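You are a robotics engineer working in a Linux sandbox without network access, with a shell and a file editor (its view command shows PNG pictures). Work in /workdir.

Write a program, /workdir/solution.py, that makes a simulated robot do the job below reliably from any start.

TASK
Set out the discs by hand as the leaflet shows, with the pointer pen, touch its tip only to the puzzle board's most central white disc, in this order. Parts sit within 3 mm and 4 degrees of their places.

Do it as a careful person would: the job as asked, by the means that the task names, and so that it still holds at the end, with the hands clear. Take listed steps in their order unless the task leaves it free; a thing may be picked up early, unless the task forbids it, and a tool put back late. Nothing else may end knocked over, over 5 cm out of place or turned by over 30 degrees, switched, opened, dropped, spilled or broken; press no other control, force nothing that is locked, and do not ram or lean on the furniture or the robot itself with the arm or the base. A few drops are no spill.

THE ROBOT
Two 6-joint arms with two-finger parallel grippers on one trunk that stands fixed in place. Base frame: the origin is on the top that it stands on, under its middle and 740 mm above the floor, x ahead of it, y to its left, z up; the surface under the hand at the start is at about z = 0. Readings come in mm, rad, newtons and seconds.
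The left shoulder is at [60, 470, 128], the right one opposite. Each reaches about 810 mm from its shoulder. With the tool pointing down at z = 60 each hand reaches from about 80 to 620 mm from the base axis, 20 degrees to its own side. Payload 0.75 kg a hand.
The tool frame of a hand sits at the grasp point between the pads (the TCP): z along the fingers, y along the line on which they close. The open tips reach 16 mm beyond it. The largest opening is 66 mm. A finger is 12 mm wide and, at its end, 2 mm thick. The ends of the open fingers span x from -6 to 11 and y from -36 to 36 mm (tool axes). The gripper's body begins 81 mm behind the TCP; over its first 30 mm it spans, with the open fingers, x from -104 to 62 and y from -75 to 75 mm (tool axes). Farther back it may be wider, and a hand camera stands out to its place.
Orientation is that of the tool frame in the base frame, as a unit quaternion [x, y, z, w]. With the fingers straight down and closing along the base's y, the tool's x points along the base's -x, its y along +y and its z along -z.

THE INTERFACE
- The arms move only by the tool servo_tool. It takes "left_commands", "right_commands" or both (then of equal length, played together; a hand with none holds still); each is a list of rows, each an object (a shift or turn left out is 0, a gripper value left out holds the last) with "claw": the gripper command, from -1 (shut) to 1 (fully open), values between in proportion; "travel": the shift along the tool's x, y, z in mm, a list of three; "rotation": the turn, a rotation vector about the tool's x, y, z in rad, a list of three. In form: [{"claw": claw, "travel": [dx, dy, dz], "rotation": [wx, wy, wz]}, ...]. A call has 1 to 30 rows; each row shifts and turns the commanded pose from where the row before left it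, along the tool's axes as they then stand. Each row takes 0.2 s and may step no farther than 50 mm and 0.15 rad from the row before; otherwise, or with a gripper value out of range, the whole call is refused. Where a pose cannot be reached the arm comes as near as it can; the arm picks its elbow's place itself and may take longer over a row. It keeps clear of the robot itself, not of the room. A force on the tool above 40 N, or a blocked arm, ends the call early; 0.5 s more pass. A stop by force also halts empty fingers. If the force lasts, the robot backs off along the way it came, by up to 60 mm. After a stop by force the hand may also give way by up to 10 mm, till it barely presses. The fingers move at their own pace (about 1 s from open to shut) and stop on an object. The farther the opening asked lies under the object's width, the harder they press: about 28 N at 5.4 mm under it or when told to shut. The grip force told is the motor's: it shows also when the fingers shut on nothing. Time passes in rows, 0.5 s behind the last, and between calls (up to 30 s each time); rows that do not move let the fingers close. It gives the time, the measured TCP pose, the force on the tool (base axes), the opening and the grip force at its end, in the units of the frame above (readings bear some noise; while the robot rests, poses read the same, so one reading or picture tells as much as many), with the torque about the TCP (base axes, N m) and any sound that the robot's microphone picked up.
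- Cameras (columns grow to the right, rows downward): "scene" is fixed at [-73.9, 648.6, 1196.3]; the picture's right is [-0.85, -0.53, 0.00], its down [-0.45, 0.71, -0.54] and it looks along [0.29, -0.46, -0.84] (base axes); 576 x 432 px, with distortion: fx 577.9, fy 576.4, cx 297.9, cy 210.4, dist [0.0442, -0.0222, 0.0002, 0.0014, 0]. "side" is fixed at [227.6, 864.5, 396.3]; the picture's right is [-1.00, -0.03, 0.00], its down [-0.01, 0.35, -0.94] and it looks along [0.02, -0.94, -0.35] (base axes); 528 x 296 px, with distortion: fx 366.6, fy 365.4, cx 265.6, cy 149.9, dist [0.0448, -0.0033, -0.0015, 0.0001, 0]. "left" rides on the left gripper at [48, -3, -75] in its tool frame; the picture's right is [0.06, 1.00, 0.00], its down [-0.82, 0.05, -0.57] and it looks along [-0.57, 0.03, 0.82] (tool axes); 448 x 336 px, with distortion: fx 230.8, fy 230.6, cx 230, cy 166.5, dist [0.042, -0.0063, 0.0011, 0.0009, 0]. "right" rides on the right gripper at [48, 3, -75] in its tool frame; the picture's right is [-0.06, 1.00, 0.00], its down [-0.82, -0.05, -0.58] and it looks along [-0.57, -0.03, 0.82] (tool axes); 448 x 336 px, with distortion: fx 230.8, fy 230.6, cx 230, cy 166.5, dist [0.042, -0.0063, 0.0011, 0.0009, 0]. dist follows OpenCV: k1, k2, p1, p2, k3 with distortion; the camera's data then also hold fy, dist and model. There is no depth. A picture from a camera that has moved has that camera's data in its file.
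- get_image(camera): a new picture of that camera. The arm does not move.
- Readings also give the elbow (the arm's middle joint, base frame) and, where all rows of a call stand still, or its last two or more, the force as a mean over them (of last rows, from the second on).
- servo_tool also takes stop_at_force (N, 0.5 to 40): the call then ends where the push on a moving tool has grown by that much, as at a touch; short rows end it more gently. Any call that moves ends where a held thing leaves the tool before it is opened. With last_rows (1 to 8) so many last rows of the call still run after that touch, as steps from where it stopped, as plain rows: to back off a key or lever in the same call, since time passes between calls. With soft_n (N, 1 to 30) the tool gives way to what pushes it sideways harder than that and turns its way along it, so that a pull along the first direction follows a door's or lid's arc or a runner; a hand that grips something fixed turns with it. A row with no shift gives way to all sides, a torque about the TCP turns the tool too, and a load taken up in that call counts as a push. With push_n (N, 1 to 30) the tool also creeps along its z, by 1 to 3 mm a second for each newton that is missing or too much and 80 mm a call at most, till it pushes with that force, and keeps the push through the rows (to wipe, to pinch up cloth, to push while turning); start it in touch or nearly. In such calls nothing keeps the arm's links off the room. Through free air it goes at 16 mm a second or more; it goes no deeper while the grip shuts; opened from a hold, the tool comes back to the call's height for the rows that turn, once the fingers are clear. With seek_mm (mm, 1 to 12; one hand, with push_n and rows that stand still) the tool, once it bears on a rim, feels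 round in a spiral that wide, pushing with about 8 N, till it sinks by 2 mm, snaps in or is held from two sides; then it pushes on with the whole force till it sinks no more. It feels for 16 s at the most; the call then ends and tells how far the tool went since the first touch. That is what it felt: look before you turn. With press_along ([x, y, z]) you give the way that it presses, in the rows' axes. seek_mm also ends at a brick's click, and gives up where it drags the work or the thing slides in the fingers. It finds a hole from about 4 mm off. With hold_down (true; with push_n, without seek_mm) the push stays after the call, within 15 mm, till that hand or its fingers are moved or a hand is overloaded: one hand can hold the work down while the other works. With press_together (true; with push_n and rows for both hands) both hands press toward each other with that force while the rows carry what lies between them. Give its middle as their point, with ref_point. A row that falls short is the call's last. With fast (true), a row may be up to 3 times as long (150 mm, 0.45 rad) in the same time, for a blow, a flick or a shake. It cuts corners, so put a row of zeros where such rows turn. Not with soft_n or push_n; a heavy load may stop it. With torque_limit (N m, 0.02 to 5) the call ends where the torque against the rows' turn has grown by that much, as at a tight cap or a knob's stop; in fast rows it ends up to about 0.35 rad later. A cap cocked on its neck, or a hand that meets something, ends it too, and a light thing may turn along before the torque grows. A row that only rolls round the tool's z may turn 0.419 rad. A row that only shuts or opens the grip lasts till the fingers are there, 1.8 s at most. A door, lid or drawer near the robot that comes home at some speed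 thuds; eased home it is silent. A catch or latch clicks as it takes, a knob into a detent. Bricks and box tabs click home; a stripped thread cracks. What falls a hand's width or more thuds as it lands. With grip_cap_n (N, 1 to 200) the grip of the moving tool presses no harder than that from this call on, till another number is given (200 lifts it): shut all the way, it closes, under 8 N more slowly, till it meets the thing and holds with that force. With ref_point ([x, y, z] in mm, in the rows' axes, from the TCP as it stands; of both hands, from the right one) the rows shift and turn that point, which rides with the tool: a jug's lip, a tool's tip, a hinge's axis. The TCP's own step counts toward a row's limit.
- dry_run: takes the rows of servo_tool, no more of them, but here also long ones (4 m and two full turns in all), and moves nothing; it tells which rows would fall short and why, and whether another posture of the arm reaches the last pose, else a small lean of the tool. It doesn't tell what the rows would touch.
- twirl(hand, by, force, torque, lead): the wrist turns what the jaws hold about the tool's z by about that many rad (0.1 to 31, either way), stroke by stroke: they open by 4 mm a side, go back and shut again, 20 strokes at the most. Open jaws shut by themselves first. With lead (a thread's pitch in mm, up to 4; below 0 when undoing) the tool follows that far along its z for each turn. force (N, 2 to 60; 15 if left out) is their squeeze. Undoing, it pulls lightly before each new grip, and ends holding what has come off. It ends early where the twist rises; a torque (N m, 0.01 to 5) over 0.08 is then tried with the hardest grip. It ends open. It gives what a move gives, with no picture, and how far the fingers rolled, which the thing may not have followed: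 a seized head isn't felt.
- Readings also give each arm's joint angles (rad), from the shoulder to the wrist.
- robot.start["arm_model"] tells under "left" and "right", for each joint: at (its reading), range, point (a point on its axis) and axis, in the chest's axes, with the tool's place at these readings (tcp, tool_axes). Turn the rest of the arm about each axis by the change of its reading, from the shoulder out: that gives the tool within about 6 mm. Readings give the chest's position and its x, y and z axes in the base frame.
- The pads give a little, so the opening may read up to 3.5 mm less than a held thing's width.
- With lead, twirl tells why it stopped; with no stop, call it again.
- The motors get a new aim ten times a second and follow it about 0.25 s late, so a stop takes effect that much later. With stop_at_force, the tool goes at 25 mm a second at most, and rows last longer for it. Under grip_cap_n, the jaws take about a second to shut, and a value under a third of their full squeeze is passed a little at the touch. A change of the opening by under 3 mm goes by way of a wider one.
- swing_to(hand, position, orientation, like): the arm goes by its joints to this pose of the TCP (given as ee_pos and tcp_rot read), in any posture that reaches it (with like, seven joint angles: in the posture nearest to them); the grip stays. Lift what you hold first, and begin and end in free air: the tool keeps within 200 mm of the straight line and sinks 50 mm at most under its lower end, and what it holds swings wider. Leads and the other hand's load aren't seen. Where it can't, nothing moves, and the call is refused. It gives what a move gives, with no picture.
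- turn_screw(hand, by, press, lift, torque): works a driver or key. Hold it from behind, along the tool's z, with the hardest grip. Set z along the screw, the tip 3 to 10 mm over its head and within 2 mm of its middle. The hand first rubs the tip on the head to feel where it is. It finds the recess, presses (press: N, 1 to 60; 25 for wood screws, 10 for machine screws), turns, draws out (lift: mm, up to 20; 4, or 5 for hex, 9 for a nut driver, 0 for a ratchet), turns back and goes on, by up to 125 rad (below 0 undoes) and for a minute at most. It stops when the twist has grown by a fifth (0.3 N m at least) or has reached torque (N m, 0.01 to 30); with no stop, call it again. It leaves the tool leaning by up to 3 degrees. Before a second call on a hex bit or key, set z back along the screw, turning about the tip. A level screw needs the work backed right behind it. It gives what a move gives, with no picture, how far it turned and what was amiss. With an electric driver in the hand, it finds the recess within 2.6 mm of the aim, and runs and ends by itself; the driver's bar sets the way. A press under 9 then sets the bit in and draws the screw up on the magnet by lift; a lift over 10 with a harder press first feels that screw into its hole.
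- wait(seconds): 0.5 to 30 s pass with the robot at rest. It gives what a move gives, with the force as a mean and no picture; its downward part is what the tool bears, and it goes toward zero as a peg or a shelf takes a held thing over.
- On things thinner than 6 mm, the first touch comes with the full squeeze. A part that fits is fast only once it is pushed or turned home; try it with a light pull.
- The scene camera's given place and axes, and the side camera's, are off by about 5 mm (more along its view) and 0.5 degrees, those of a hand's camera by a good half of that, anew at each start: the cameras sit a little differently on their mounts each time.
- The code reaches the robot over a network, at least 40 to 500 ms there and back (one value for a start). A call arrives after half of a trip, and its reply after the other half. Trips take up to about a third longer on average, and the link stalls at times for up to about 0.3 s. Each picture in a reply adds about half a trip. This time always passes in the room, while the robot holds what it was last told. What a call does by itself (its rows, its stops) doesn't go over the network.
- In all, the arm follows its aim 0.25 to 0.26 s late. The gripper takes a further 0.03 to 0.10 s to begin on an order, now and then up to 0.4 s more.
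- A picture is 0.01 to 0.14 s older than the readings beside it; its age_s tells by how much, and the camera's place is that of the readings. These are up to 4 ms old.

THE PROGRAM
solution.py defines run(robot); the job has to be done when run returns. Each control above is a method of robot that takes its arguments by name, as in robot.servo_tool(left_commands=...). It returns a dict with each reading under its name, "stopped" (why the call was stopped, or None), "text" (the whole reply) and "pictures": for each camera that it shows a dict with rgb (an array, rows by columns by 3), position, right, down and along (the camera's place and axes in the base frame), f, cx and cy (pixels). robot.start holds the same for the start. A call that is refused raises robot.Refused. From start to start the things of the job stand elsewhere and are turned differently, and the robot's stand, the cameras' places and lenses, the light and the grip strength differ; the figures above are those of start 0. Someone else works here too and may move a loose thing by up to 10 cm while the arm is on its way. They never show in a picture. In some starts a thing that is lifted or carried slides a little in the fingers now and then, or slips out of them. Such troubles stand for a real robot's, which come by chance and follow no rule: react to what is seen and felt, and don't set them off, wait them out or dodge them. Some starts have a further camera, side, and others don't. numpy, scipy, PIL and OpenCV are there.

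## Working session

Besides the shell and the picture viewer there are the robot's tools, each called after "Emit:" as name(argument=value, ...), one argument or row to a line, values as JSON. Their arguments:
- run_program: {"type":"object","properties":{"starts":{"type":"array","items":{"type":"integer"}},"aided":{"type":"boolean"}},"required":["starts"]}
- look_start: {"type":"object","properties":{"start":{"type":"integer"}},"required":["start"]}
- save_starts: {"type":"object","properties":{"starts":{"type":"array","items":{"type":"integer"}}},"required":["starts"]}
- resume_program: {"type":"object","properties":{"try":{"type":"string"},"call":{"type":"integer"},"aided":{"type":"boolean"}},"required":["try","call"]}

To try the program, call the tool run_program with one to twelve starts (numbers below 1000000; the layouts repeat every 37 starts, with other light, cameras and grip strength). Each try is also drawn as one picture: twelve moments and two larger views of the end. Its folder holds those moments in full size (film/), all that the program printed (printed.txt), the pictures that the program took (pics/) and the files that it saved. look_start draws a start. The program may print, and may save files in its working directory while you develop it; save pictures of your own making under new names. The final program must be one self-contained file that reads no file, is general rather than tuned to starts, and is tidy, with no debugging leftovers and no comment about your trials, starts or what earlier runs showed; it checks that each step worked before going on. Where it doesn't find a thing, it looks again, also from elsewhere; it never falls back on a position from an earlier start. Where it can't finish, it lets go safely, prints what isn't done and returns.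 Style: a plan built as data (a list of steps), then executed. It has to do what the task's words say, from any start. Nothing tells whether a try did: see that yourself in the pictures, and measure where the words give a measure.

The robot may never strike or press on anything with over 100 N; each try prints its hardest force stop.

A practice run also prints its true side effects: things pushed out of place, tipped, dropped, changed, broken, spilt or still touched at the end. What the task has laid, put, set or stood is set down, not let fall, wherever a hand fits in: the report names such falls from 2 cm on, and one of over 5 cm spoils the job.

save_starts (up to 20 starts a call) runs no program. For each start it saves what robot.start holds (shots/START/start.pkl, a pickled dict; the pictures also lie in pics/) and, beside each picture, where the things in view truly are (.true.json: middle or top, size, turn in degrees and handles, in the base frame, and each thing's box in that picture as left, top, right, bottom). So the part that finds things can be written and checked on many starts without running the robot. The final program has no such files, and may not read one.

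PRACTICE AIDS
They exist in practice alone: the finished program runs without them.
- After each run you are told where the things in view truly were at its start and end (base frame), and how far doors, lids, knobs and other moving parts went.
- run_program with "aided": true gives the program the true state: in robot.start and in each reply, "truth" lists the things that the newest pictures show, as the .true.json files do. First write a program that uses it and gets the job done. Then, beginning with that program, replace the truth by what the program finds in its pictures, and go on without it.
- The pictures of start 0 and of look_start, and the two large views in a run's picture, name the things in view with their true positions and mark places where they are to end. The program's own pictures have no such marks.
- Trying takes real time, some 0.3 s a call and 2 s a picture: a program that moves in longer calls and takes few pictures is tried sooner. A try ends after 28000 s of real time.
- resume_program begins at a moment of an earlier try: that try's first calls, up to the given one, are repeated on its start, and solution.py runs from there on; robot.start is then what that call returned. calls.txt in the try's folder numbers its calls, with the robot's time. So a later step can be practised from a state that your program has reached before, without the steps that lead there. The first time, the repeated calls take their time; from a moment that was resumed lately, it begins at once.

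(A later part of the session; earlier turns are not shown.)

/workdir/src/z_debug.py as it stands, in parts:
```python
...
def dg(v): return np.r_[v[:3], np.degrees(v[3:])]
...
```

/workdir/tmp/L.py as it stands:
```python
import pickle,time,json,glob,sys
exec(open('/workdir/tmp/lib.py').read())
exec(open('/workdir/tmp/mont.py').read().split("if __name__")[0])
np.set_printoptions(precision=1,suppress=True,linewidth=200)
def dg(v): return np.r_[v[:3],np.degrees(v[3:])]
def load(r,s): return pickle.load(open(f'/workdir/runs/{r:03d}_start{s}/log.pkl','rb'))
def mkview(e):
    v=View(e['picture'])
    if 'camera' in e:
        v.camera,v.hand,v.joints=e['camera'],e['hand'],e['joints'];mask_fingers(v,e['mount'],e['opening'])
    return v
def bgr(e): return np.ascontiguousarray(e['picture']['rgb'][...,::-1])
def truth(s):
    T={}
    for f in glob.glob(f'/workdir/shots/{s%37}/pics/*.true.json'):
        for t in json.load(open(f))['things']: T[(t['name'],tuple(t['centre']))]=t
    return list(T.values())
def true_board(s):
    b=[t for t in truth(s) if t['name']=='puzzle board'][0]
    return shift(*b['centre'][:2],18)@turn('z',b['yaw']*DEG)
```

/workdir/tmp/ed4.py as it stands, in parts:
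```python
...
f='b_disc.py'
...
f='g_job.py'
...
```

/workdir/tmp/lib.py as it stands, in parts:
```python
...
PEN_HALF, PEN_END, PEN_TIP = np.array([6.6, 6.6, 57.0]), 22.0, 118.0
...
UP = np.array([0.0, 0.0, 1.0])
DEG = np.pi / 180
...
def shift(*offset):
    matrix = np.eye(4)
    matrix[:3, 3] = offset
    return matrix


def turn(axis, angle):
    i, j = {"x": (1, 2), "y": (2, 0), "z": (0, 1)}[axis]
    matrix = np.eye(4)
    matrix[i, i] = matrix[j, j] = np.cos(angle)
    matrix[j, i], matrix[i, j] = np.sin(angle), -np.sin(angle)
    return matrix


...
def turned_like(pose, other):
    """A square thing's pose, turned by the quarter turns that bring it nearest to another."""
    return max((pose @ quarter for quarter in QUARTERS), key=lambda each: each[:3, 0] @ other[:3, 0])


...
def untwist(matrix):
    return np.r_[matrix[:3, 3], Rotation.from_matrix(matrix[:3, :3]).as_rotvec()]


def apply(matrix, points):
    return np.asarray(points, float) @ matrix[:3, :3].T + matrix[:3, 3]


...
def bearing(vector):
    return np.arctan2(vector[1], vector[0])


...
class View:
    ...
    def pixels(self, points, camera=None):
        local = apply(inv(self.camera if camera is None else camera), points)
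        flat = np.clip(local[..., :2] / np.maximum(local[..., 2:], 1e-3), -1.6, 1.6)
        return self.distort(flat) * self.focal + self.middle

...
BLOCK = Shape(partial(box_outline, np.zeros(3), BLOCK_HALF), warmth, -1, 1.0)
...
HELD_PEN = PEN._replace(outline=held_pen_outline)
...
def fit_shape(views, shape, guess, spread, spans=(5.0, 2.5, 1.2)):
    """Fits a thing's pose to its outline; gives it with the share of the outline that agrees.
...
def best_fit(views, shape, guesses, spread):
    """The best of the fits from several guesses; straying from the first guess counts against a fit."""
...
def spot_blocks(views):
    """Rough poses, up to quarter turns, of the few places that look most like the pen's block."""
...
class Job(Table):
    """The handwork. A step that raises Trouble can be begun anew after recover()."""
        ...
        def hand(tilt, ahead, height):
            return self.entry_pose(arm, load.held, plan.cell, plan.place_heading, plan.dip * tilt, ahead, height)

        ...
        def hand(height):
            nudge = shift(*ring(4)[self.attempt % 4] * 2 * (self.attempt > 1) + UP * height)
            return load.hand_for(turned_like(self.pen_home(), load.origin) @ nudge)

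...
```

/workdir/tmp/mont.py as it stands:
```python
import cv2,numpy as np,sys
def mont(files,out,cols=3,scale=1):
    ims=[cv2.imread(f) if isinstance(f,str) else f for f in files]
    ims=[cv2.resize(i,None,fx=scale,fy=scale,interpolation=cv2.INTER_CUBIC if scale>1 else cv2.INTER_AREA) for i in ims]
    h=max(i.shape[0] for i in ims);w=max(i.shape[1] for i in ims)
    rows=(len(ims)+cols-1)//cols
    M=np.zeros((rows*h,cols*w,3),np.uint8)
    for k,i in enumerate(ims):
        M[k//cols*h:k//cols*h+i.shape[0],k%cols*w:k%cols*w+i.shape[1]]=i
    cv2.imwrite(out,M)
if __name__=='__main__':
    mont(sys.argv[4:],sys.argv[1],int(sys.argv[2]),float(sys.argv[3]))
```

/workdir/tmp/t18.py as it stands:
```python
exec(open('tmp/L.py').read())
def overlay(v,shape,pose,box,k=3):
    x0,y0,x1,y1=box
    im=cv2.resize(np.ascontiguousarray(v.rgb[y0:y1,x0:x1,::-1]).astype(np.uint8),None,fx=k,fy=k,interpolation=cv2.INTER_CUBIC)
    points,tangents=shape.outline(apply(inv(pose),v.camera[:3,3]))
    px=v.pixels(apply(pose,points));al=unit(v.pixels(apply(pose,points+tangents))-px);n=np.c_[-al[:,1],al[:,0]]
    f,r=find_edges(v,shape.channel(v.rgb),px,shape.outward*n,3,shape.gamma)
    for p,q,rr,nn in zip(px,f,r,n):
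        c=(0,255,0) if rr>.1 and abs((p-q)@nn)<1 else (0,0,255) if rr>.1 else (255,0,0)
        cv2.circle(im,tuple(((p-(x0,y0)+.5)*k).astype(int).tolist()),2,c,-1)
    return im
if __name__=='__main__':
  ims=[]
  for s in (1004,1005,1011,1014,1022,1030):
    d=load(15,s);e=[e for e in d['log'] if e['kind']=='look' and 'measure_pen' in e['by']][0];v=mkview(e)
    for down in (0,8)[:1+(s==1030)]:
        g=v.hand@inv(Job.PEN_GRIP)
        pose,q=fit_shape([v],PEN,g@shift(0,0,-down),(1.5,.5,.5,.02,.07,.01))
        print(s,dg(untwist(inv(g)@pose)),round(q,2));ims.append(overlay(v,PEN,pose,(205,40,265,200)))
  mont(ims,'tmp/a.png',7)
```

View /workdir/tmp/a.png

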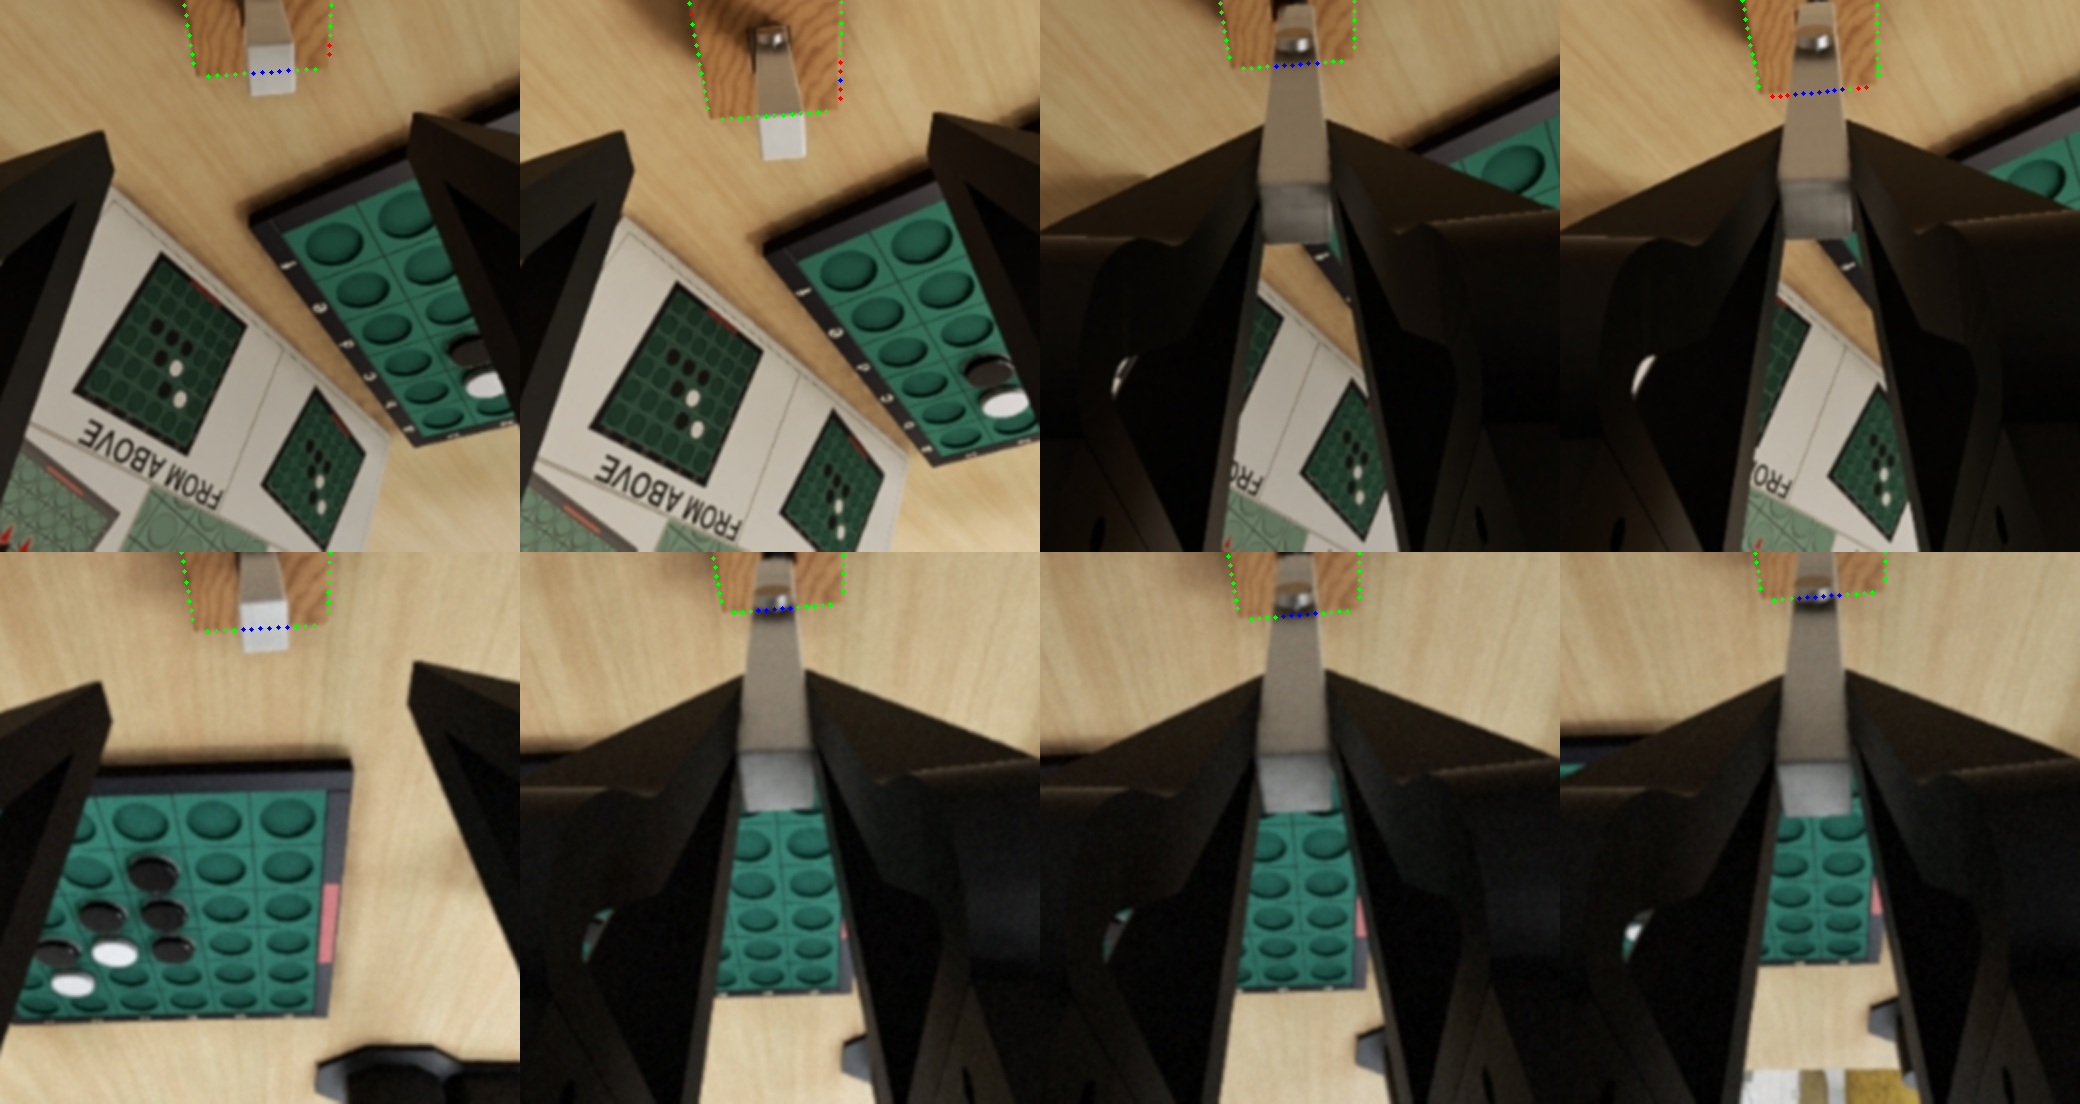

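```bash
cd /workdir && cat > tmp/u1.py <<'EOF'
__name__='x'
exec(open('tmp/t18.py').read())
ims=[]
for s in (1035,1054):
    d=load(19,s)
    es=[e for e in d['log'] if e['kind']=='look' and 'look_at_block' in e['by']]
    b=[t for t in truth(s) if t['name']=='pen block'][0]
    tb=true_board(s); B=d['board']
    Tb=turned_like(tb,B)
    blk=B@inv(Tb)@shift(*b['centre'])@turn('z',b['yaw']*DEG)
    for e in es[:4]:
        v=mkview(e)
        fits=[fit_shape([v],BLOCK,g,(6,6,.5,0,0,.3),(8,5,3,2)) for g in [blk]+list(spot_blocks([v]))]
        print(s,[(dg(untwist(inv(blk)@turned_like(p,blk)))[[0,1,2,5]],round(q,2)) for p,q in fits])
        pose,q=max(fits,key=lambda f:f[1])
        ims.append(overlay(v,BLOCK,pose,(150,0,320,150),3))
mont(ims,'tmp/a.png',4)
EOF
python3 tmp/u1.py
```

```text
1035 [(array([-1.6,  2.2, -0.2,  0.5]), np.float64(0.63)), (array([-1.5,  2.2, -0. ,  0.5]), np.float64(0.63)), (array([10.9,  2.3,  0.1,  0. ]), np.float64(0.67)), (array([-6.8,  2.1,  0.1,  0.6]), np.float64(0.39))]
1035 [(array([-2.4,  1.9, -0.4,  0.5]), np.float64(0.69)), (array([-2.5,  2. , -0.3,  0.4]), np.float64(0.72)), (array([15.8,  2. ,  0.2, -0.1]), np.float64(0.27)), (array([  1.1, -36.9,   0.1,   9.6]), np.float64(0.25))]
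1035 [(array([-1. ,  1.9, -0.2,  0.3]), np.float64(0.63)), (array([-0.9,  1.9, -0.1,  0.3]), np.float64(0.63)), (array([11.9,  1.9,  0.1,  0. ]), np.float64(0.67)), (array([-7.1,  1.8,  0.1,  0.4]), np.float64(0.42))]
1035 [(array([-2. ,  1.7, -0.1,  1. ]), np.float64(0.77)), (array([-2. ,  1.7,  0.1,  1. ]), np.float64(0.77)), (array([18.2,  1.9,  0.2,  0.5]), np.float64(0.31)), (array([  3.4,  39.3,   0.2, -13.4]), np.float64(0.25))]
1054 [(array([-0.2, -0.3, -0.2, -0.8]), np.float64(0.73)), (array([-0.2, -0.2, -0.6, -0.7]), np.float64(0.75)), (array([12.2, -0.3, -0.5, -0.5]), np.float64(0.72)), (array([  1.8, -39.4,  -0.6,   7.1]), np.float64(0.26))]
1054 [(array([ 2.1, -0.9, -0.2, -0.4]), np.float64(0.74)), (array([ 2.1, -0.8, -0.6, -0.4]), np.float64(0.73)), (array([ 9.1, -0.9, -0.5, -0.4]), np.float64(0.64)), (array([-5.6, -0.8, -0.6, -0.3]), np.float64(0.41))]
1054 [(array([ 2.9, -1.5, -0.2,  0.1]), np.float64(0.78)), (array([ 2.8, -1.4, -0.6,  0.1]), np.float64(0.8)), (array([13.6, -1.5, -0.5, -0.2]), np.float64(0.63)), (array([-3.1, -1.4, -0.5,  0.2]), np.float64(0.55))]
1054 [(array([ 6.3, -2.8, -0.2,  0.1]), np.float64(0.82)), (array([ 6.2, -2.7, -0.6, -0. ]), np.float64(0.8)), (array([11.3, -2.7, -0.4,  0.2]), np.float64(0.78)), (array([-0.7, -2.7, -0.5,  0. ]), np.float64(0.56))]
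```

View /workdir/tmp/a.png

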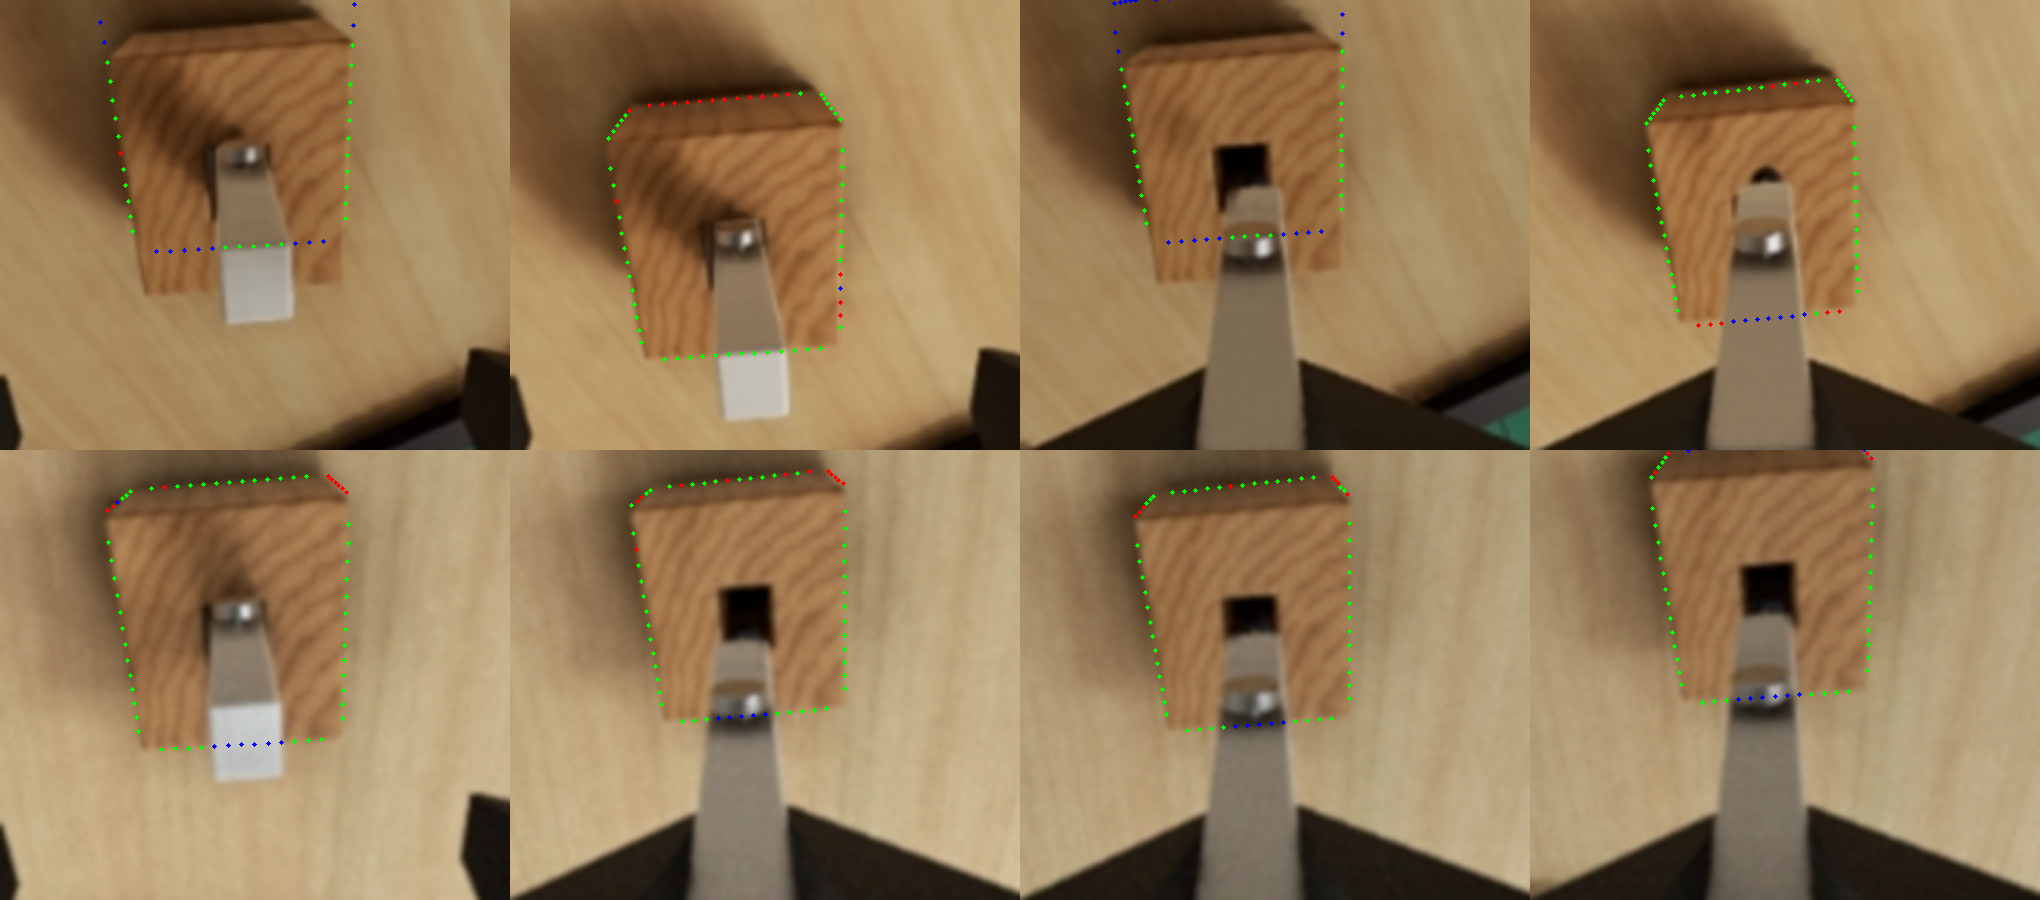

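```bash
cd /workdir && cat > tmp/u2.py <<'EOF'
exec(open('tmp/L.py').read())
d=load(int(sys.argv[1]),int(sys.argv[2]))
pat=sys.argv[3].split(',')
for e in d['log']:
    if e['kind']=='move' and any(p in e['by'] for p in pat):
        a=e['arm'];r=e['reply']
        lead=np.array([0,0,84.])
        print(e['n'],e['by'].split('/')[-3:],'goal',e['goal'][:3,3],'lag',(e['goal']-e['pose'])[:3,3],'leadlag',apply(e['goal'],lead)-apply(e['pose'],lead),'trim',e['trim'],'F',np.array(r[a+'_ft_force']),r[a+'_opening'])
EOF
python3 tmp/u2.py 19 1054 return_pen,take_pen | cut -c1-210 | head -80
```

```text
349 ['look_from', 'make_way', 'travel'] goal [275.2 442.3 240. ] lag [ 2.3 -1.1  1.7] leadlag [2.6 1.  1.6] trim [0. 0. 0.] F [2.4 0.1 1.1] 66.0
350 ['look_at_block', 'look_from', 'travel'] goal [ 238.4 -251.5  171. ] lag [ 1.  -0.2 -0. ] leadlag [ 0.5  0.  -0. ] trim [0. 0. 0.] F [1.  0.3 1.8] 65.6
354 ['pen_holder', 'take_pen', 'descend'] goal [ 237.4 -254.9  162.1] lag [ 2.  -0.9 -1.5] leadlag [ 1.4 -0.8 -1.5] trim [0. 0. 0.] F [1.6 2.9 1.7] 49.5
355 ['pen_holder', 'take_pen', 'descend'] goal [ 237.4 -254.9  154.1] lag [-0.4  0.3  0.8] leadlag [-0.6  0.7  0.8] trim [ 1.6 -0.8 -1.2] F [0.2 1.4 2.9] 49.5
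356 ['pen_holder', 'take_pen', 'descend'] goal [ 237.4 -254.9  146.1] lag [-0.7  0.2 -0.1] leadlag [-1.   0.4 -0. ] trim [ 1.2 -0.5 -0.5] F [ 0.8 -0.4  2.2] 49.5
357 ['pen_holder', 'take_pen', 'descend'] goal [ 237.4 -254.9  140.1] lag [ 0.5 -0.2  0.3] leadlag [0.2 0.  0.3] trim [ 0.7 -0.3 -0.6] F [0.5 0.1 2. ] 49.5
358 ['pen_holder', 'take_pen', 'descend'] goal [ 237.4 -254.9  132.1] lag [0.4 0.4 1.1] leadlag [0.2 0.6 1.2] trim [ 1.1 -0.5 -0.3] F [-0.5  0.3  1.6] 49.5
359 ['pen_holder', 'take_pen', 'descend'] goal [ 237.4 -254.9  124.1] lag [-0.  -0.1 -0.7] leadlag [ 0.1  0.3 -0.6] trim [ 1.4 -0.2  0.6] F [-0.2  1.3  2. ] 49.5
360 ['pen_holder', 'take_pen', 'descend'] goal [ 237.4 -254.9  119.1] lag [-0.5  0.4 -0.4] leadlag [-0.9  0.7 -0.4] trim [ 1.4 -0.3  0. ] F [-0.6  0.4  2. ] 49.5
361 ['pen_holder', 'take_pen', 'descend'] goal [ 237.4 -254.9  116.1] lag [-0.  -0.1 -0.1] leadlag [-0.4  0.2 -0.1] trim [ 1.   0.1 -0.3] F [0.6 0.2 1.5] 49.5
363 ['pen_holder', 'take_pen'] goal [ 237.5 -257.5  193. ] lag [0.3 2.2 0.3] leadlag [-0.3  2.7  0.4] trim [ 1.  -0.  -0.4] F [-2.2 -0.1 -2.4] 11.0
378 ['measure_pen', 'look_over_board', 'travel'] goal [264.5 -21.8 169.3] lag [ 0.2 -1.2  5.7] leadlag [-0.1  0.5  6. ] trim [0. 0. 0.] F [3.6 6.3 0.6] 11.0
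381 ['look_at_block', 'look_from', 'travel'] goal [ 237.8 -253.1  198.1] lag [ 0.3  0.2 -1.5] leadlag [-0.5  0.5 -1.5] trim [0. 0. 0.] F [0.9 2.4 2.2] 11.0
384 ['return_pen', 'descend'] goal [ 237.3 -255.4  191.1] lag [ 1.   0.4 -2. ] leadlag [ 0.2  0.9 -1.9] trim [0. 0. 0.] F [1.6 2.2 1.6] 11.0
385 ['return_pen', 'descend'] goal [ 237.3 -255.4  185.1] lag [-0.3 -0.5  0.4] leadlag [-0.7  0.2  0.5] trim [ 0.2  0.7 -1.6] F [0.4 1.1 1.4] 11.0
386 ['return_pen', 'descend'] goal [ 237.3 -255.4  180.1] lag [-0.1 -0.9  1.2] leadlag [-0.7 -0.3  1.3] trim [-0.3  0.9 -1.2] F [1.1 0.2 1.8] 11.0
387 ['return_pen', 'descend'] goal [ 237.3 -255.4  176.1] lag [ 1.2 -0.9  0.2] leadlag [ 0.8 -0.2  0.3] trim [-0.8  0.7 -0.2] F [1. 1. 2.] 11.0
388 ['return_pen', 'descend'] goal [ 237.3 -255.4  166.1] lag [ 0.3 -0.1 -0.6] leadlag [-0.1  0.3 -0.6] trim [-0.2  0.6 -0.1] F [1.3 0.7 1.9] 11.0
389 ['return_pen', 'descend'] goal [ 237.3 -255.4  160.1] lag [ 0.6 -0.3  0.2] leadlag [ 0.1 -0.   0.2] trim [-0.3  0.9 -0.6] F [0.5 0.1 1.1] 11.0
390 ['return_pen', 'descend'] goal [ 237.3 -255.4  150.1] lag [0.8 0.1 0.5] leadlag [0.6 0.4 0.6] trim [-0.2  0.8 -0.4] F [0.4 0.4 1.4] 11.0
391 ['return_pen', 'descend'] goal [ 237.3 -255.4  142.1] lag [ 0.2 -0.1 -0.6] leadlag [-0.4  0.2 -0.6] trim [0.3 1.1 0. ] F [0.4 0.1 1.8] 11.0
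392 ['return_pen', 'descend'] goal [ 237.3 -255.4  135.1] lag [ 0.4 -1.4 -3.8] leadlag [-0.3 -1.5 -3.8] trim [-0.1  1.3 -0.5] F [ 0.1  0.1 13.5] 11.0
396 ['measure_pen', 'look_over_board', 'travel'] goal [313.7 -26.6 168. ] lag [ 2.4  2.6 12.3] leadlag [ 3.2  5.  12.9] trim [0. 0. 0.] F [-3.2 -5.2 -1.5] 11.0
399 ['look_at_block', 'look_from', 'travel'] goal [ 237.5 -257.1  201.6] lag [1.2 2.1 5.2] leadlag [1.7 3.2 5.3] trim [0. 0. 0.] F [1.2 3.1 1. ] 11.0
402 ['return_pen', 'descend'] goal [ 237.1 -257.9  194.6] lag [1.2 2.8 3.8] leadlag [1.7 3.9 3.9] trim [0. 0. 0.] F [1.3 3.1 0.8] 11.0
403 ['return_pen', 'descend'] goal [ 237.1 -257.9  188.6] lag [-0.2 -1.1  3. ] leadlag [0.6 0.5 3.2] trim [1.4 3.1 3.1] F [ 0.7 -0.3  1. ] 11.0
404 ['return_pen', 'descend'] goal [ 237.1 -257.9  183.6] lag [-0.8 -2.6  0.3] leadlag [ 0.1 -1.4  0.4] trim [2.  3.6 5.5] F [-0.3  1.6  1.1] 11.0
405 ['return_pen', 'descend'] goal [ 237.1 -257.9  179.6] lag [-1.  -1.   0.7] leadlag [0.  0.3 0.8] trim [2.1 2.6 5.8] F [1.7 2.7 0.8] 11.0
406 ['return_pen', 'descend'] goal [ 237.1 -257.9  169.6] lag [-1.9 -1.5 -2.1] leadlag [-0.9 -0.1 -2. ] trim [2.1 2.9 6.4] F [ 0.9 -0.1  2.1] 11.0
407 ['return_pen', 'descend'] goal [ 237.1 -257.9  163.6] lag [ 0.2 -1.8  0.5] leadlag [ 1.  -0.6  0.6] trim [1.4 2.9 4.7] F [-0.1 -0.6  2. ] 11.0
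408 ['return_pen', 'descend'] goal [ 237.1 -257.9  153.6] lag [-0.6 -1.1  0.7] leadlag [0.8 0.2 0.8] trim [2.3 2.5 5.2] F [-0.3  0.6  1.2] 11.0
409 ['return_pen', 'descend'] goal [ 237.1 -257.9  145.6] lag [-1.8 -1.1 -0.7] leadlag [-0.6  0.2 -0.7] trim [3.  2.7 5.7] F [0.5 1.4 1.3] 11.0
410 ['return_pen', 'descend'] goal [ 237.1 -257.9  138.6] lag [-1.3 -1.6 -0.5] leadlag [-0.3 -0.4 -0.4] trim [2.6 2.8 5.1] F [0.6 0.2 7.6] 11.0
411 ['return_pen', 'descend'] goal [ 237.1 -257.9  131.6] lag [-1.5 -4.2 -6.8] leadlag [-1.4 -4.6 -6.8] trim [2.3 2.5 4.8] F [-0.1  0.1 17. ] 11.0
415 ['measure_pen', 'look_over_board', 'travel'] goal [260.4  22.4 171.1] lag [ 2.5  4.7 13.9] leadlag [ 3.6  7.5 14.7] trim [0. 0. 0.] F [-2.6 -6.5 -1.6] 11.0
418 ['look_at_block', 'look_from', 'travel'] goal [ 237.2 -260.2  201.3] lag [0.4 0.7 4.1] leadlag [0.7 2.1 4.3] trim [0. 0. 0.] F [1.  2.9 2. ] 11.0
421 ['return_pen', 'descend'] goal [ 236.  -263.6  194.3] lag [0.1 1.3 4.4] leadlag [0.8 2.6 4.5] trim [0. 0. 0.] F [3.3 3.5 1.2] 11.0
422 ['return_pen', 'descend'] goal [ 236.  -263.6  188.3] lag [ 0.5 -1.1  2.2] leadlag [1.2 0.5 2.4] trim [0.7 2.1 3.5] F [0.9 0.2 0.7] 11.0
423 ['return_pen', 'descend'] goal [ 236.  -263.6  183.3] lag [-0.6 -0.7 -0. ] leadlag [0.4 0.6 0.2] trim [1.6 2.6 5.3] F [0.  0.5 1.6] 11.0
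424 ['return_pen', 'descend'] goal [ 236.  -263.6  179.3] lag [-1.  -1.2  0.3] leadlag [0.1 0.2 0.5] trim [2.  3.1 5.3] F [-0.1  0.2  2.1] 11.0
425 ['return_pen', 'descend'] goal [ 236.  -263.6  169.3] lag [-1.6 -1.8  0.3] leadlag [-0.5 -0.5  0.5] trim [2.1 3.3 5.6] F [0.7 0.1 2.3] 11.0
426 ['return_pen', 'descend'] goal [ 236.  -263.6  163.3] lag [-0.9 -2.  -0.7] leadlag [ 0.2 -0.9 -0.5] trim [1.7 3.  5.8] F [-1.   0.7  1.4] 11.0
427 ['return_pen', 'descend'] goal [ 236.  -263.6  153.3] lag [ 0.4 -1.1  0.5] leadlag [1.8 0.2 0.7] trim [2.  2.3 5.3] F [0.1 0.8 2.1] 11.0
428 ['return_pen', 'descend'] goal [ 236.  -263.6  145.3] lag [-0.8 -1.   0.6] leadlag [0.8 0.4 0.8] trim [3.5 2.5 5.7] F [0.9 0.2 1.4] 11.0
429 ['return_pen', 'descend'] goal [ 236.  -263.6  138.3] lag [-2.4 -0.8 -0.7] leadlag [-0.8  0.2 -0.6] trim [4.3 2.9 6.3] F [-0.4  0.4  3. ] 11.0
430 ['return_pen', 'descend'] goal [ 236.  -263.6  131.3] lag [-2.1 -2.7 -7.3] leadlag [-1.8 -2.8 -7.3] trim [3.7 3.1 5.7] F [ 0.4 -1.3 16.3] 11.0
434 ['measure_pen', 'look_over_board', 'travel'] goal [364.6 -26.5 170.3] lag [ 1.6  4.1 14. ] leadlag [ 2.9  6.3 14.8] trim [0. 0. 0.] F [-3.1 -4.6 -1.8] 11.0
437 ['look_at_block', 'look_from', 'travel'] goal [ 237.8 -260.9  201.3] lag [1.4 2.  6.1] leadlag [1.9 3.4 6.3] trim [0. 0. 0.] F [1.2 3.8 0.5] 11.0
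440 ['return_pen', 'descend'] goal [ 237.2 -267.   194.3] lag [1.2 2.1 4.5] leadlag [1.5 3.4 4.7] trim [0. 0. 0.] F [3.2 3.4 1.1] 11.0
441 ['return_pen', 'descend'] goal [ 237.2 -267.   188.3] lag [ 0.1 -0.3  3.6] leadlag [1.2 1.6 3.8] trim [1.2 2.7 3.6] F [0.6 0.5 0.3] 11.0
442 ['return_pen', 'descend'] goal [ 237.2 -267.   183.3] lag [-0.8 -2.7  0.4] leadlag [ 0.3 -1.4  0.6] trim [2.3 4.1 6.5] F [1.3 1.1 2. ] 11.0
443 ['return_pen', 'descend'] goal [ 237.2 -267.   179.3] lag [-1.9 -2.4 -1. ] leadlag [-1.1 -1.  -0.8] trim [2.5 3.1 6.8] F [2.  3.4 1.8] 11.0
444 ['return_pen', 'descend'] goal [ 237.2 -267.   194.3] lag [-0.5  0.2 -1.5] leadlag [ 0.3  1.5 -1.3] trim [1.7 2.3 6. ] F [-0.2  0.  -2.8] 11.0
445 ['return_pen', 'descend'] goal [ 237.2 -267.   188.3] lag [-1.8 -1.2 -2. ] leadlag [-0.9  0.1 -1.8] trim [1.7 2.3 6. ] F [0.  0.  1.8] 11.0
446 ['return_pen', 'descend'] goal [ 237.2 -267.   183.3] lag [-0.8 -1.1  0.8] leadlag [-0.1  0.2  1. ] trim [1.  2.5 4.5] F [ 0.5 -1.2  2.3] 11.0
447 ['return_pen', 'descend'] goal [ 237.2 -267.   179.3] lag [-0.6 -1.1  0.1] leadlag [-0.1  0.3  0.3] trim [0.9 2.7 5.1] F [0.6 0.  2.5] 11.0
448 ['return_pen', 'descend'] goal [ 237.2 -267.   169.3] lag [ 0.3 -2.2  0.2] leadlag [ 1.8 -0.9  0.4] trim [0.8 3.  5.2] F [-0.2  0.6  2.1] 11.0
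449 ['return_pen', 'descend'] goal [ 237.2 -267.   163.3] lag [-0.8 -1.4 -0.1] leadlag [ 0.3 -0.1  0.1] trim [2.3 2.3 5.3] F [ 0.7 -0.1  2. ] 11.0
450 ['return_pen', 'descend'] goal [ 237.2 -267.   153.3] lag [-0.9 -1.4  0.4] leadlag [ 0.2 -0.1  0.6] trim [2.6 2.3 5.3] F [0.3 0.8 2.3] 11.0
451 ['return_pen', 'descend'] goal [ 237.2 -267.   145.3] lag [-0.9 -0.6 -0.6] leadlag [ 0.2  0.6 -0.4] trim [2.9 2.3 5.6] F [-0.5  0.8  2.1] 11.0
452 ['return_pen', 'descend'] goal [ 237.2 -267.   138.3] lag [-1.1 -0.3 -2.8] leadlag [ 0.1  1.  -2.6] trim [3.  2.8 5.2] F [ 0.2  0.4 11.2] 11.0
456 ['measure_pen', 'look_over_board', 'travel'] goal [412.3 -29.3 168.6] lag [ 2.5  3.6 14.7] leadlag [ 3.9  5.5 15.7] trim [0. 0. 0.] F [-3.5 -4.9 -1.8] 11.0
459 ['look_at_block', 'look_from', 'travel'] goal [ 235.  -263.5  201.8] lag [1.2 0.9 5.2] leadlag [2.1 2.1 5.4] trim [0. 0. 0.] F [1.8 3.  1.4] 11.0
462 ['return_pen', 'descend'] goal [ 234.6 -266.4  194.8] lag [0.1 1.6 5.7] leadlag [0.6 3.  5.9] trim [0. 0. 0.] F [2.6 2.6 0.4] 11.0
463 ['return_pen', 'descend'] goal [ 234.6 -266.4  188.8] lag [-0.7 -0.7  3.3] leadlag [0.3 0.8 3.5] trim [0.4 2.4 4.6] F [ 0.3 -0.6  1.1] 11.0
464 ['return_pen', 'descend'] goal [ 234.6 -266.4  183.8] lag [-0.6 -1.2 -0.9] leadlag [ 0.3  0.3 -0.6] trim [0.7 3.1 7.2] F [0.7 0.2 2.3] 11.0
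465 ['return_pen', 'descend'] goal [ 234.6 -266.4  179.8] lag [-0.3 -1.3 -0.5] leadlag [ 0.8  0.2 -0.2] trim [1.  3.4 6.4] F [ 1.3 -0.4  2.9] 11.0
466 ['return_pen', 'descend'] goal [ 234.6 -266.4  169.8] lag [-1.  -2.2  0.6] leadlag [ 0.4 -0.8  0.8] trim [1.7 3.7 6.1] F [0.  0.3 0.6] 11.0
467 ['return_pen', 'descend'] goal [ 234.6 -266.4  163.8] lag [-1.  -2.1 -1.2] leadlag [ 0.4 -0.6 -1. ] trim [2.  3.1 6.5] F [0.9 0.8 1.7] 11.0
468 ['return_pen', 'descend'] goal [ 234.6 -266.4  153.8] lag [-1.  -0.8  1. ] leadlag [0.5 0.3 1.2] trim [2.4 2.7 5.5] F [0.3 1.2 1.5] 11.0
469 ['return_pen', 'descend'] goal [ 234.6 -266.4  145.8] lag [-1.9 -1.1 -0.1] leadlag [-0.3 -0.   0. ] trim [2.9 3.1 6.3] F [0.3 0.2 2.3] 11.0
470 ['return_pen', 'descend'] goal [ 234.6 -266.4  138.8] lag [-1.7 -0.9 -0.2] leadlag [-0.4  0.2 -0. ] trim [2.9 3.1 6.2] F [1.2 1.3 0.6] 11.0
471 ['return_pen', 'descend'] goal [ 234.6 -266.4  131.8] lag [-0.9 -1.   0.3] leadlag [0.4 0.1 0.5] trim [2.7 3.3 6. ] F [0.8 0.7 0.8] 11.0
472 ['return_pen', 'touch_down'] goal [ 234.6 -266.4  128.8] lag [-1.6 -1.5 -0.1] leadlag [-0.3 -0.4  0. ] trim [3.1 3.5 6.3] F [0.2 0.4 2.6] 11.0
473 ['return_pen', 'touch_down'] goal [ 234.6 -266.4  125.8] lag [-1.5 -1.5 -0.1] leadlag [-0.2 -0.3  0. ] trim [3.1 3.5 6.3] F [0.4 0.1 1.9] 11.0
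474 ['return_pen', 'touch_down'] goal [ 234.6 -266.4  122.8] lag [-1.9 -1.8 -0.9] leadlag [-0.6 -0.7 -0.8] trim [3.1 3.5 6.3] F [-0.8 -0.3  1.1] 11.0
475 ['return_pen', 'touch_down'] goal [ 234.6 -266.4  119.8] lag [-1.2 -1.7 -0.5] leadlag [ 0.2 -0.6 -0.4] trim [3.1 3.5 6.3] F [-0.8  0.4  1.6] 11.0
476 ['return_pen', 'touch_down'] goal [ 234.6 -266.4  116.8] lag [-1.9 -1.3 -0.7] leadlag [-0.8 -0.3 -0.6] trim [3.1 3.5 6.3] F [-0.2 -0.7  1.1] 11.0
477 ['return_pen', 'touch_down'] goal [ 234.6 -266.4  113.8] lag [-2.4 -1.6 -3.1] leadlag [-1.7 -0.8 -2.9] trim [3.1 3.5 6.3] F [ 0.1 -0.4 10.9] 11.0
479 ['return_pen'] goal [ 234.6 -266.4  168.8] lag [-2.7 -0.5 -0.3] leadlag [-2.1  0.8 -0.1] trim [3.1 3.5 6.3] F [ 0.  -1.1 -2.5] 49.9
```

```bash
cd /workdir && cat > tmp/u3.py <<'EOF'
__name__='x'
exec(open('tmp/t18.py').read())
import os
lead=UP*(PEN_END-2*PEN_HALF[2])
slides = [shift(ahead, 0, -down) @ turn("y", tilt) for ahead, down in ((0, 0), (2, 0), (0, 4), (0, 8)) for tilt in (0, -0.07, 0.07)]
ims=[]
for r in map(int,sys.argv[1:]):
  for f in sorted(glob.glob(f'runs/{r:03d}_*')):
    s=int(f.split('start')[1]);d=load(r,s);L=d['log']
    for i,e in enumerate(L):
        if e['kind']=='look' and 'return_pen/look_at_block' in e['by'] and e['opening']<20:
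            v=mkview(e)
            m=mkview([x for x in L[:i] if x['kind']=='look' and 'measure_pen' in x['by']][-1])
            out=[]
            moves=list(itertools.takewhile(lambda x:x['kind']=='move' and 'return_pen' in x['by'] and 'measure' not in x['by'],L[i+1:]))
            if not moves: continue
            ok=any('touch_down' in x['by'] for x in moves)
            free=[x for x in moves if x['pose'][2,3]>e['hand'][2,3]-56][-1]
            g=v.hand@inv(Job.PEN_GRIP)
            blk0=shift(*apply(free['goal']@inv(Job.PEN_GRIP),lead)[:2],29)@turn('z',bearing(g[:3,0]))
            blk,bq=fit_shape([v],BLOCK,blk0,(6,6,.5,0,0,.3),(8,5,3,2))
            for w in (m,v):
                g=w.hand@inv(Job.PEN_GRIP)
                pose,q=best_fit([w],HELD_PEN,[g@x for x in slides],(1.5, 0.5, 0.8, 0.02, 0.07, 0.01))
                held=inv(w.hand)@pose
                out.append((apply(inv(blk),apply(free['pose']@held,lead))-(0,0,29),round(float(q),2)))
            print(r,s,'ok ' if ok else 'MET',*out,round(bq,2),flush=True)
EOF
python3 tmp/u3.py 19 17 | sed 's/array//g'
```

```text
19 1019 ok  (([-1.5,  0.2, 25.8]), 0.75) (([-1.3,  0.1, 25.7]), 0.84) 0.81
19 1021 ok  (([-1.2,  0.8, 24.1]), 0.74) (([-1.1,  0.8, 24.1]), 0.9) 0.85
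19 1023 ok  (([-4.3, -2.3, 16.8]), 0.72) (([-4.1, -2. , 16.9]), 0.84) 0.68
19 1025 ok  (([ 0. ,  1.4, 25.2]), 0.84) (([ 0.2,  1.3, 25.3]), 0.84) 0.79
19 1026 ok  (([ 0.3,  0.7, 21.3]), 0.97) (([ 0.3,  0.7, 21.7]), 0.88) 0.89
19 1027 ok  (([ 2.1,  0.5, 20.6]), 0.81) (([ 1. ,  0.5, 24.7]), 0.77) 0.96
19 1028 ok  (([ 0.1, -3.1, 25.5]), 0.79) (([ 0.1, -3. , 25.7]), 0.85) 0.87
19 1029 ok  (([-0. , -1.5, 20.6]), 0.81) (([ 0. , -1.8, 20.6]), 0.81) 0.89
19 1033 MET (([-0.8,  1.9,  1.6]), 1.0) (([-0.9,  1.8,  1.7]), 0.74) 0.81
19 1033 ok  (([-0.8, -2.5, 13.6]), 0.94) (([-1.1, -3. , 13.4]), 0.87) 0.84
19 1035 MET (([ 0.7, -1.1, 25.4]), 0.94) (([ 0.8, -1. , 25.4]), 0.78) 0.67
19 1035 ok  (([-3.4,  1. , 17.8]), 0.88) (([-3.3,  0.4, 17.4]), 0.73) 0.77
19 1036 ok  (([-3.4, -3. , 18.7]), 0.85) (([-4.6, -2.8, 21.8]), 0.82) 0.87
19 1054 MET (([-0.4,  0.6,  8. ]), 1.0) (([-0.6,  0.5,  8.1]), 0.77) 0.73
19 1054 MET (([-0.3, -0.6,  1.3]), 0.87) (([-1.1, -0.8,  5. ]), 0.71) 0.8
19 1054 MET (([-3.2,  0.8,  3. ]), 0.79) (([-3.3,  0.4,  3.1]), 0.55) 0.8
19 1054 MET (([-1.7, -2. , -0.9]), 0.76) (([-1.9, -2.3, -0.5]), 0.42) 0.95
19 1054 ok  (([-7.5,  0.1, 22.3]), 0.76) (([-7.6,  0.1, 22.7]), 0.82) 0.68
17 1003 ok  (([ 0.4,  0. , 22.2]), 0.84) (([ 0.5, -0.1, 22.3]), 0.88) 0.81
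17 1007 ok  (([-3.7, -1.6, 16.6]), 0.9) (([-4.3, -1.5, 20.3]), 0.84) 0.81
17 1011 ok  (([ 0.1,  0.9, 21.1]), 0.97) (([-2.2,  0.9, 17.6]), 0.89) 0.89
17 1012 ok  (([-6.2, -0.8,  9.3]), 0.75) (([-6.2, -0.7,  9.4]), 0.88) 0.85
17 1020 ok  (([-1.7,  1.9, 22.2]), 0.81) (([-1.6,  2.1, 22.3]), 0.84) 0.87
17 1024 ok  (([-3.6,  0.8, 22.9]), 0.82) (([-3.3,  1. , 22.4]), 0.72) 0.82
17 1030 ok  (([ 1.3,  0.2, 20.9]), 0.8) (([ 1.3,  0.1, 21.1]), 0.86) 0.89
17 1031 ok  (([-1.2,  0.1, 22.3]), 0.97) (([-1.3,  0. , 22.6]), 0.88) 0.9
17 1032 ok  (([-3. ,  0.1, 19.5]), 0.88) (([-3. ,  0.1, 19.5]), 0.87) 0.71
```

```bash
cd /workdir && sed -i "s/free=\[x for x in moves if x\['pose'\]\[2,3\]>e\['hand'\]\[2,3\]-56\]\[-1\]/free=([x for x in moves if x['goal'][2,3]<moves[0]['goal'][2,3]-38]+moves[-1:])[0]/" tmp/u3.py && python3 tmp/u3.py 19 17 | sed 's/array//g'
```

```text
19 1019 ok  (([ 0.2, -1.4,  9.6]), 0.75) (([ 0.4, -1.4,  9.5]), 0.84) 0.81
19 1021 ok  (([ 0.6, -0.1,  9.2]), 0.74) (([ 0.6, -0.2,  9.2]), 0.9) 0.85
19 1023 ok  (([-1.7, -1.8,  8.3]), 0.72) (([-1.5, -1.5,  8.4]), 0.84) 0.68
19 1025 ok  (([-0.7,  0. ,  7.7]), 0.84) (([-0.6, -0.1,  7.8]), 0.84) 0.79
19 1026 ok  (([0.2, 0.3, 9. ]), 0.97) (([0.1, 0.3, 9.4]), 0.88) 0.89
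19 1027 ok  (([1.8, 1.8, 4. ]), 0.81) (([0.8, 1.8, 8.2]), 0.77) 0.96
19 1028 ok  (([-0.1, -0.3,  8.8]), 0.79) (([-0.1, -0.3,  9. ]), 0.85) 0.87
19 1029 ok  (([ 1.4, -0.5,  7.9]), 0.81) (([ 1.4, -0.8,  7.9]), 0.81) 0.89
19 1033 MET (([0.2, 0.4, 7.4]), 1.0) (([0.1, 0.3, 7.6]), 0.74) 0.81
19 1033 ok  (([ 0.4, -0.4,  7.1]), 0.94) (([ 0.2, -0.9,  6.9]), 0.87) 0.84
19 1035 MET (([ 0.7, -1.1, 25.4]), 0.94) (([ 0.8, -1. , 25.4]), 0.78) 0.67
19 1035 ok  (([-0.1, -0. ,  9.6]), 0.88) (([-0.1, -0.6,  9.2]), 0.73) 0.77
19 1036 ok  (([ 0.3, -0.2,  6.3]), 0.85) (([-0.9, -0.1,  9.3]), 0.82) 0.87
19 1054 MET (([-0.4,  0.6,  8. ]), 1.0) (([-0.6,  0.5,  8.1]), 0.77) 0.73
19 1054 MET (([-0.2,  0.8,  7.8]), 0.87) (([-1.1,  0.6, 11.6]), 0.71) 0.8
19 1054 MET (([-3. ,  1.7, 11.1]), 0.79) (([-3.1,  1.3, 11.3]), 0.55) 0.8
19 1054 MET (([-0.6, -1.9, 10.9]), 0.76) (([-0.8, -2.2, 11.3]), 0.42) 0.95
19 1054 ok  (([-4.2,  0.3, 10.4]), 0.76) (([-4.3,  0.3, 10.7]), 0.82) 0.68
17 1003 ok  (([ 0.7, -1.5, 10. ]), 0.84) (([ 0.7, -1.6, 10.1]), 0.88) 0.81
17 1007 ok  (([ 0.5, -0.4,  4.6]), 0.9) (([-0.1, -0.2,  8.3]), 0.84) 0.81
17 1011 ok  (([ 1. , -1.1,  7.6]), 0.97) (([-1.3, -1.1,  4.1]), 0.89) 0.89
17 1012 ok  (([-1. ,  0.1, 22.9]), 0.75) (([-1. ,  0.2, 23. ]), 0.88) 0.85
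17 1020 ok  (([-0.7, -0.3,  9.1]), 0.81) (([-0.6, -0.2,  9.2]), 0.84) 0.87
17 1024 ok  (([0.3, 0. , 7.9]), 0.82) (([0.5, 0.2, 7.4]), 0.72) 0.82
17 1030 ok  (([ 0.9, -0.4,  8.3]), 0.8) (([ 0.8, -0.5,  8.4]), 0.86) 0.89
17 1031 ok  (([-0.2,  0.2,  6.2]), 0.97) (([-0.3,  0.1,  6.4]), 0.88) 0.9
17 1032 ok  (([-0. ,  0.5,  7.9]), 0.88) (([-0. ,  0.6,  7.9]), 0.87) 0.71
```

```bash
cd /workdir && cat > tmp/u4.py <<'EOF'
__name__='x'
exec(open('tmp/t18.py').read())
lead=UP*(PEN_END-2*PEN_HALF[2])
slides = [shift(ahead, 0, -down) @ turn("y", tilt) for ahead, down in ((0, 0), (2, 0), (0, 4), (0, 8)) for tilt in (0, -0.07, 0.07)]
ims=[]
for r,s in ((19,1054),(19,1026),(19,1033),(19,1021)):
    d=load(r,s);L=d['log']
    i,e=[(i,e) for i,e in enumerate(L) if e['kind']=='look' and 'return_pen/look_at_block' in e['by'] and e['opening']<20][0]
    v=mkview(e);g=v.hand@inv(Job.PEN_GRIP)
    blk0=shift(*apply(g,lead)[:2],29)@turn('z',bearing(g[:3,0]))
    blk,bq=fit_shape([v],BLOCK,blk0,(6,6,.5,0,0,.3),(8,5,3,2))
    pose,q=best_fit([v],HELD_PEN,[g@x for x in slides],(1.5, 0.5, 0.8, 0.02, 0.07, 0.01))
    x0,y0,x1,y1=180,0,275,135;k=5
    im=cv2.resize(np.ascontiguousarray((255*(e['picture']['rgb'][y0:y1,x0:x1,::-1]/255)**.6)).astype(np.uint8),None,fx=k,fy=k,interpolation=cv2.INTER_CUBIC)
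    sq=np.array([(1,1,0),(1,-1,0),(-1,-1,0),(-1,1,0)])
    def poly(P,c): cv2.polylines(im,[((v.pixels(P)-(x0,y0)+.5)*k).round().astype(np.int32)],True,c,1)
    poly(apply(blk,sq*9+UP*29),(0,255,0));poly(apply(blk,sq*30+UP*29),(0,255,0));poly(apply(pose,sq*6.6+lead),(255,0,0))
    print(s,dg(untwist(inv(blk)@pose)))
    ims.append(im)
mont(ims,'tmp/a.png',4)
EOF
python3 tmp/u4.py
```

```text
1054 [ -0.6   0.4 178.6  -0.7   0.1  -1.2]
1026 [  0.9  -0.1 173.5  -0.    1.1   0.6]
1033 [ -2.1  -0.3 167.2   1.    1.4  -1.2]
1021 [  0.1  -2.3 174.2  -0.4   0.8   0.4]
```

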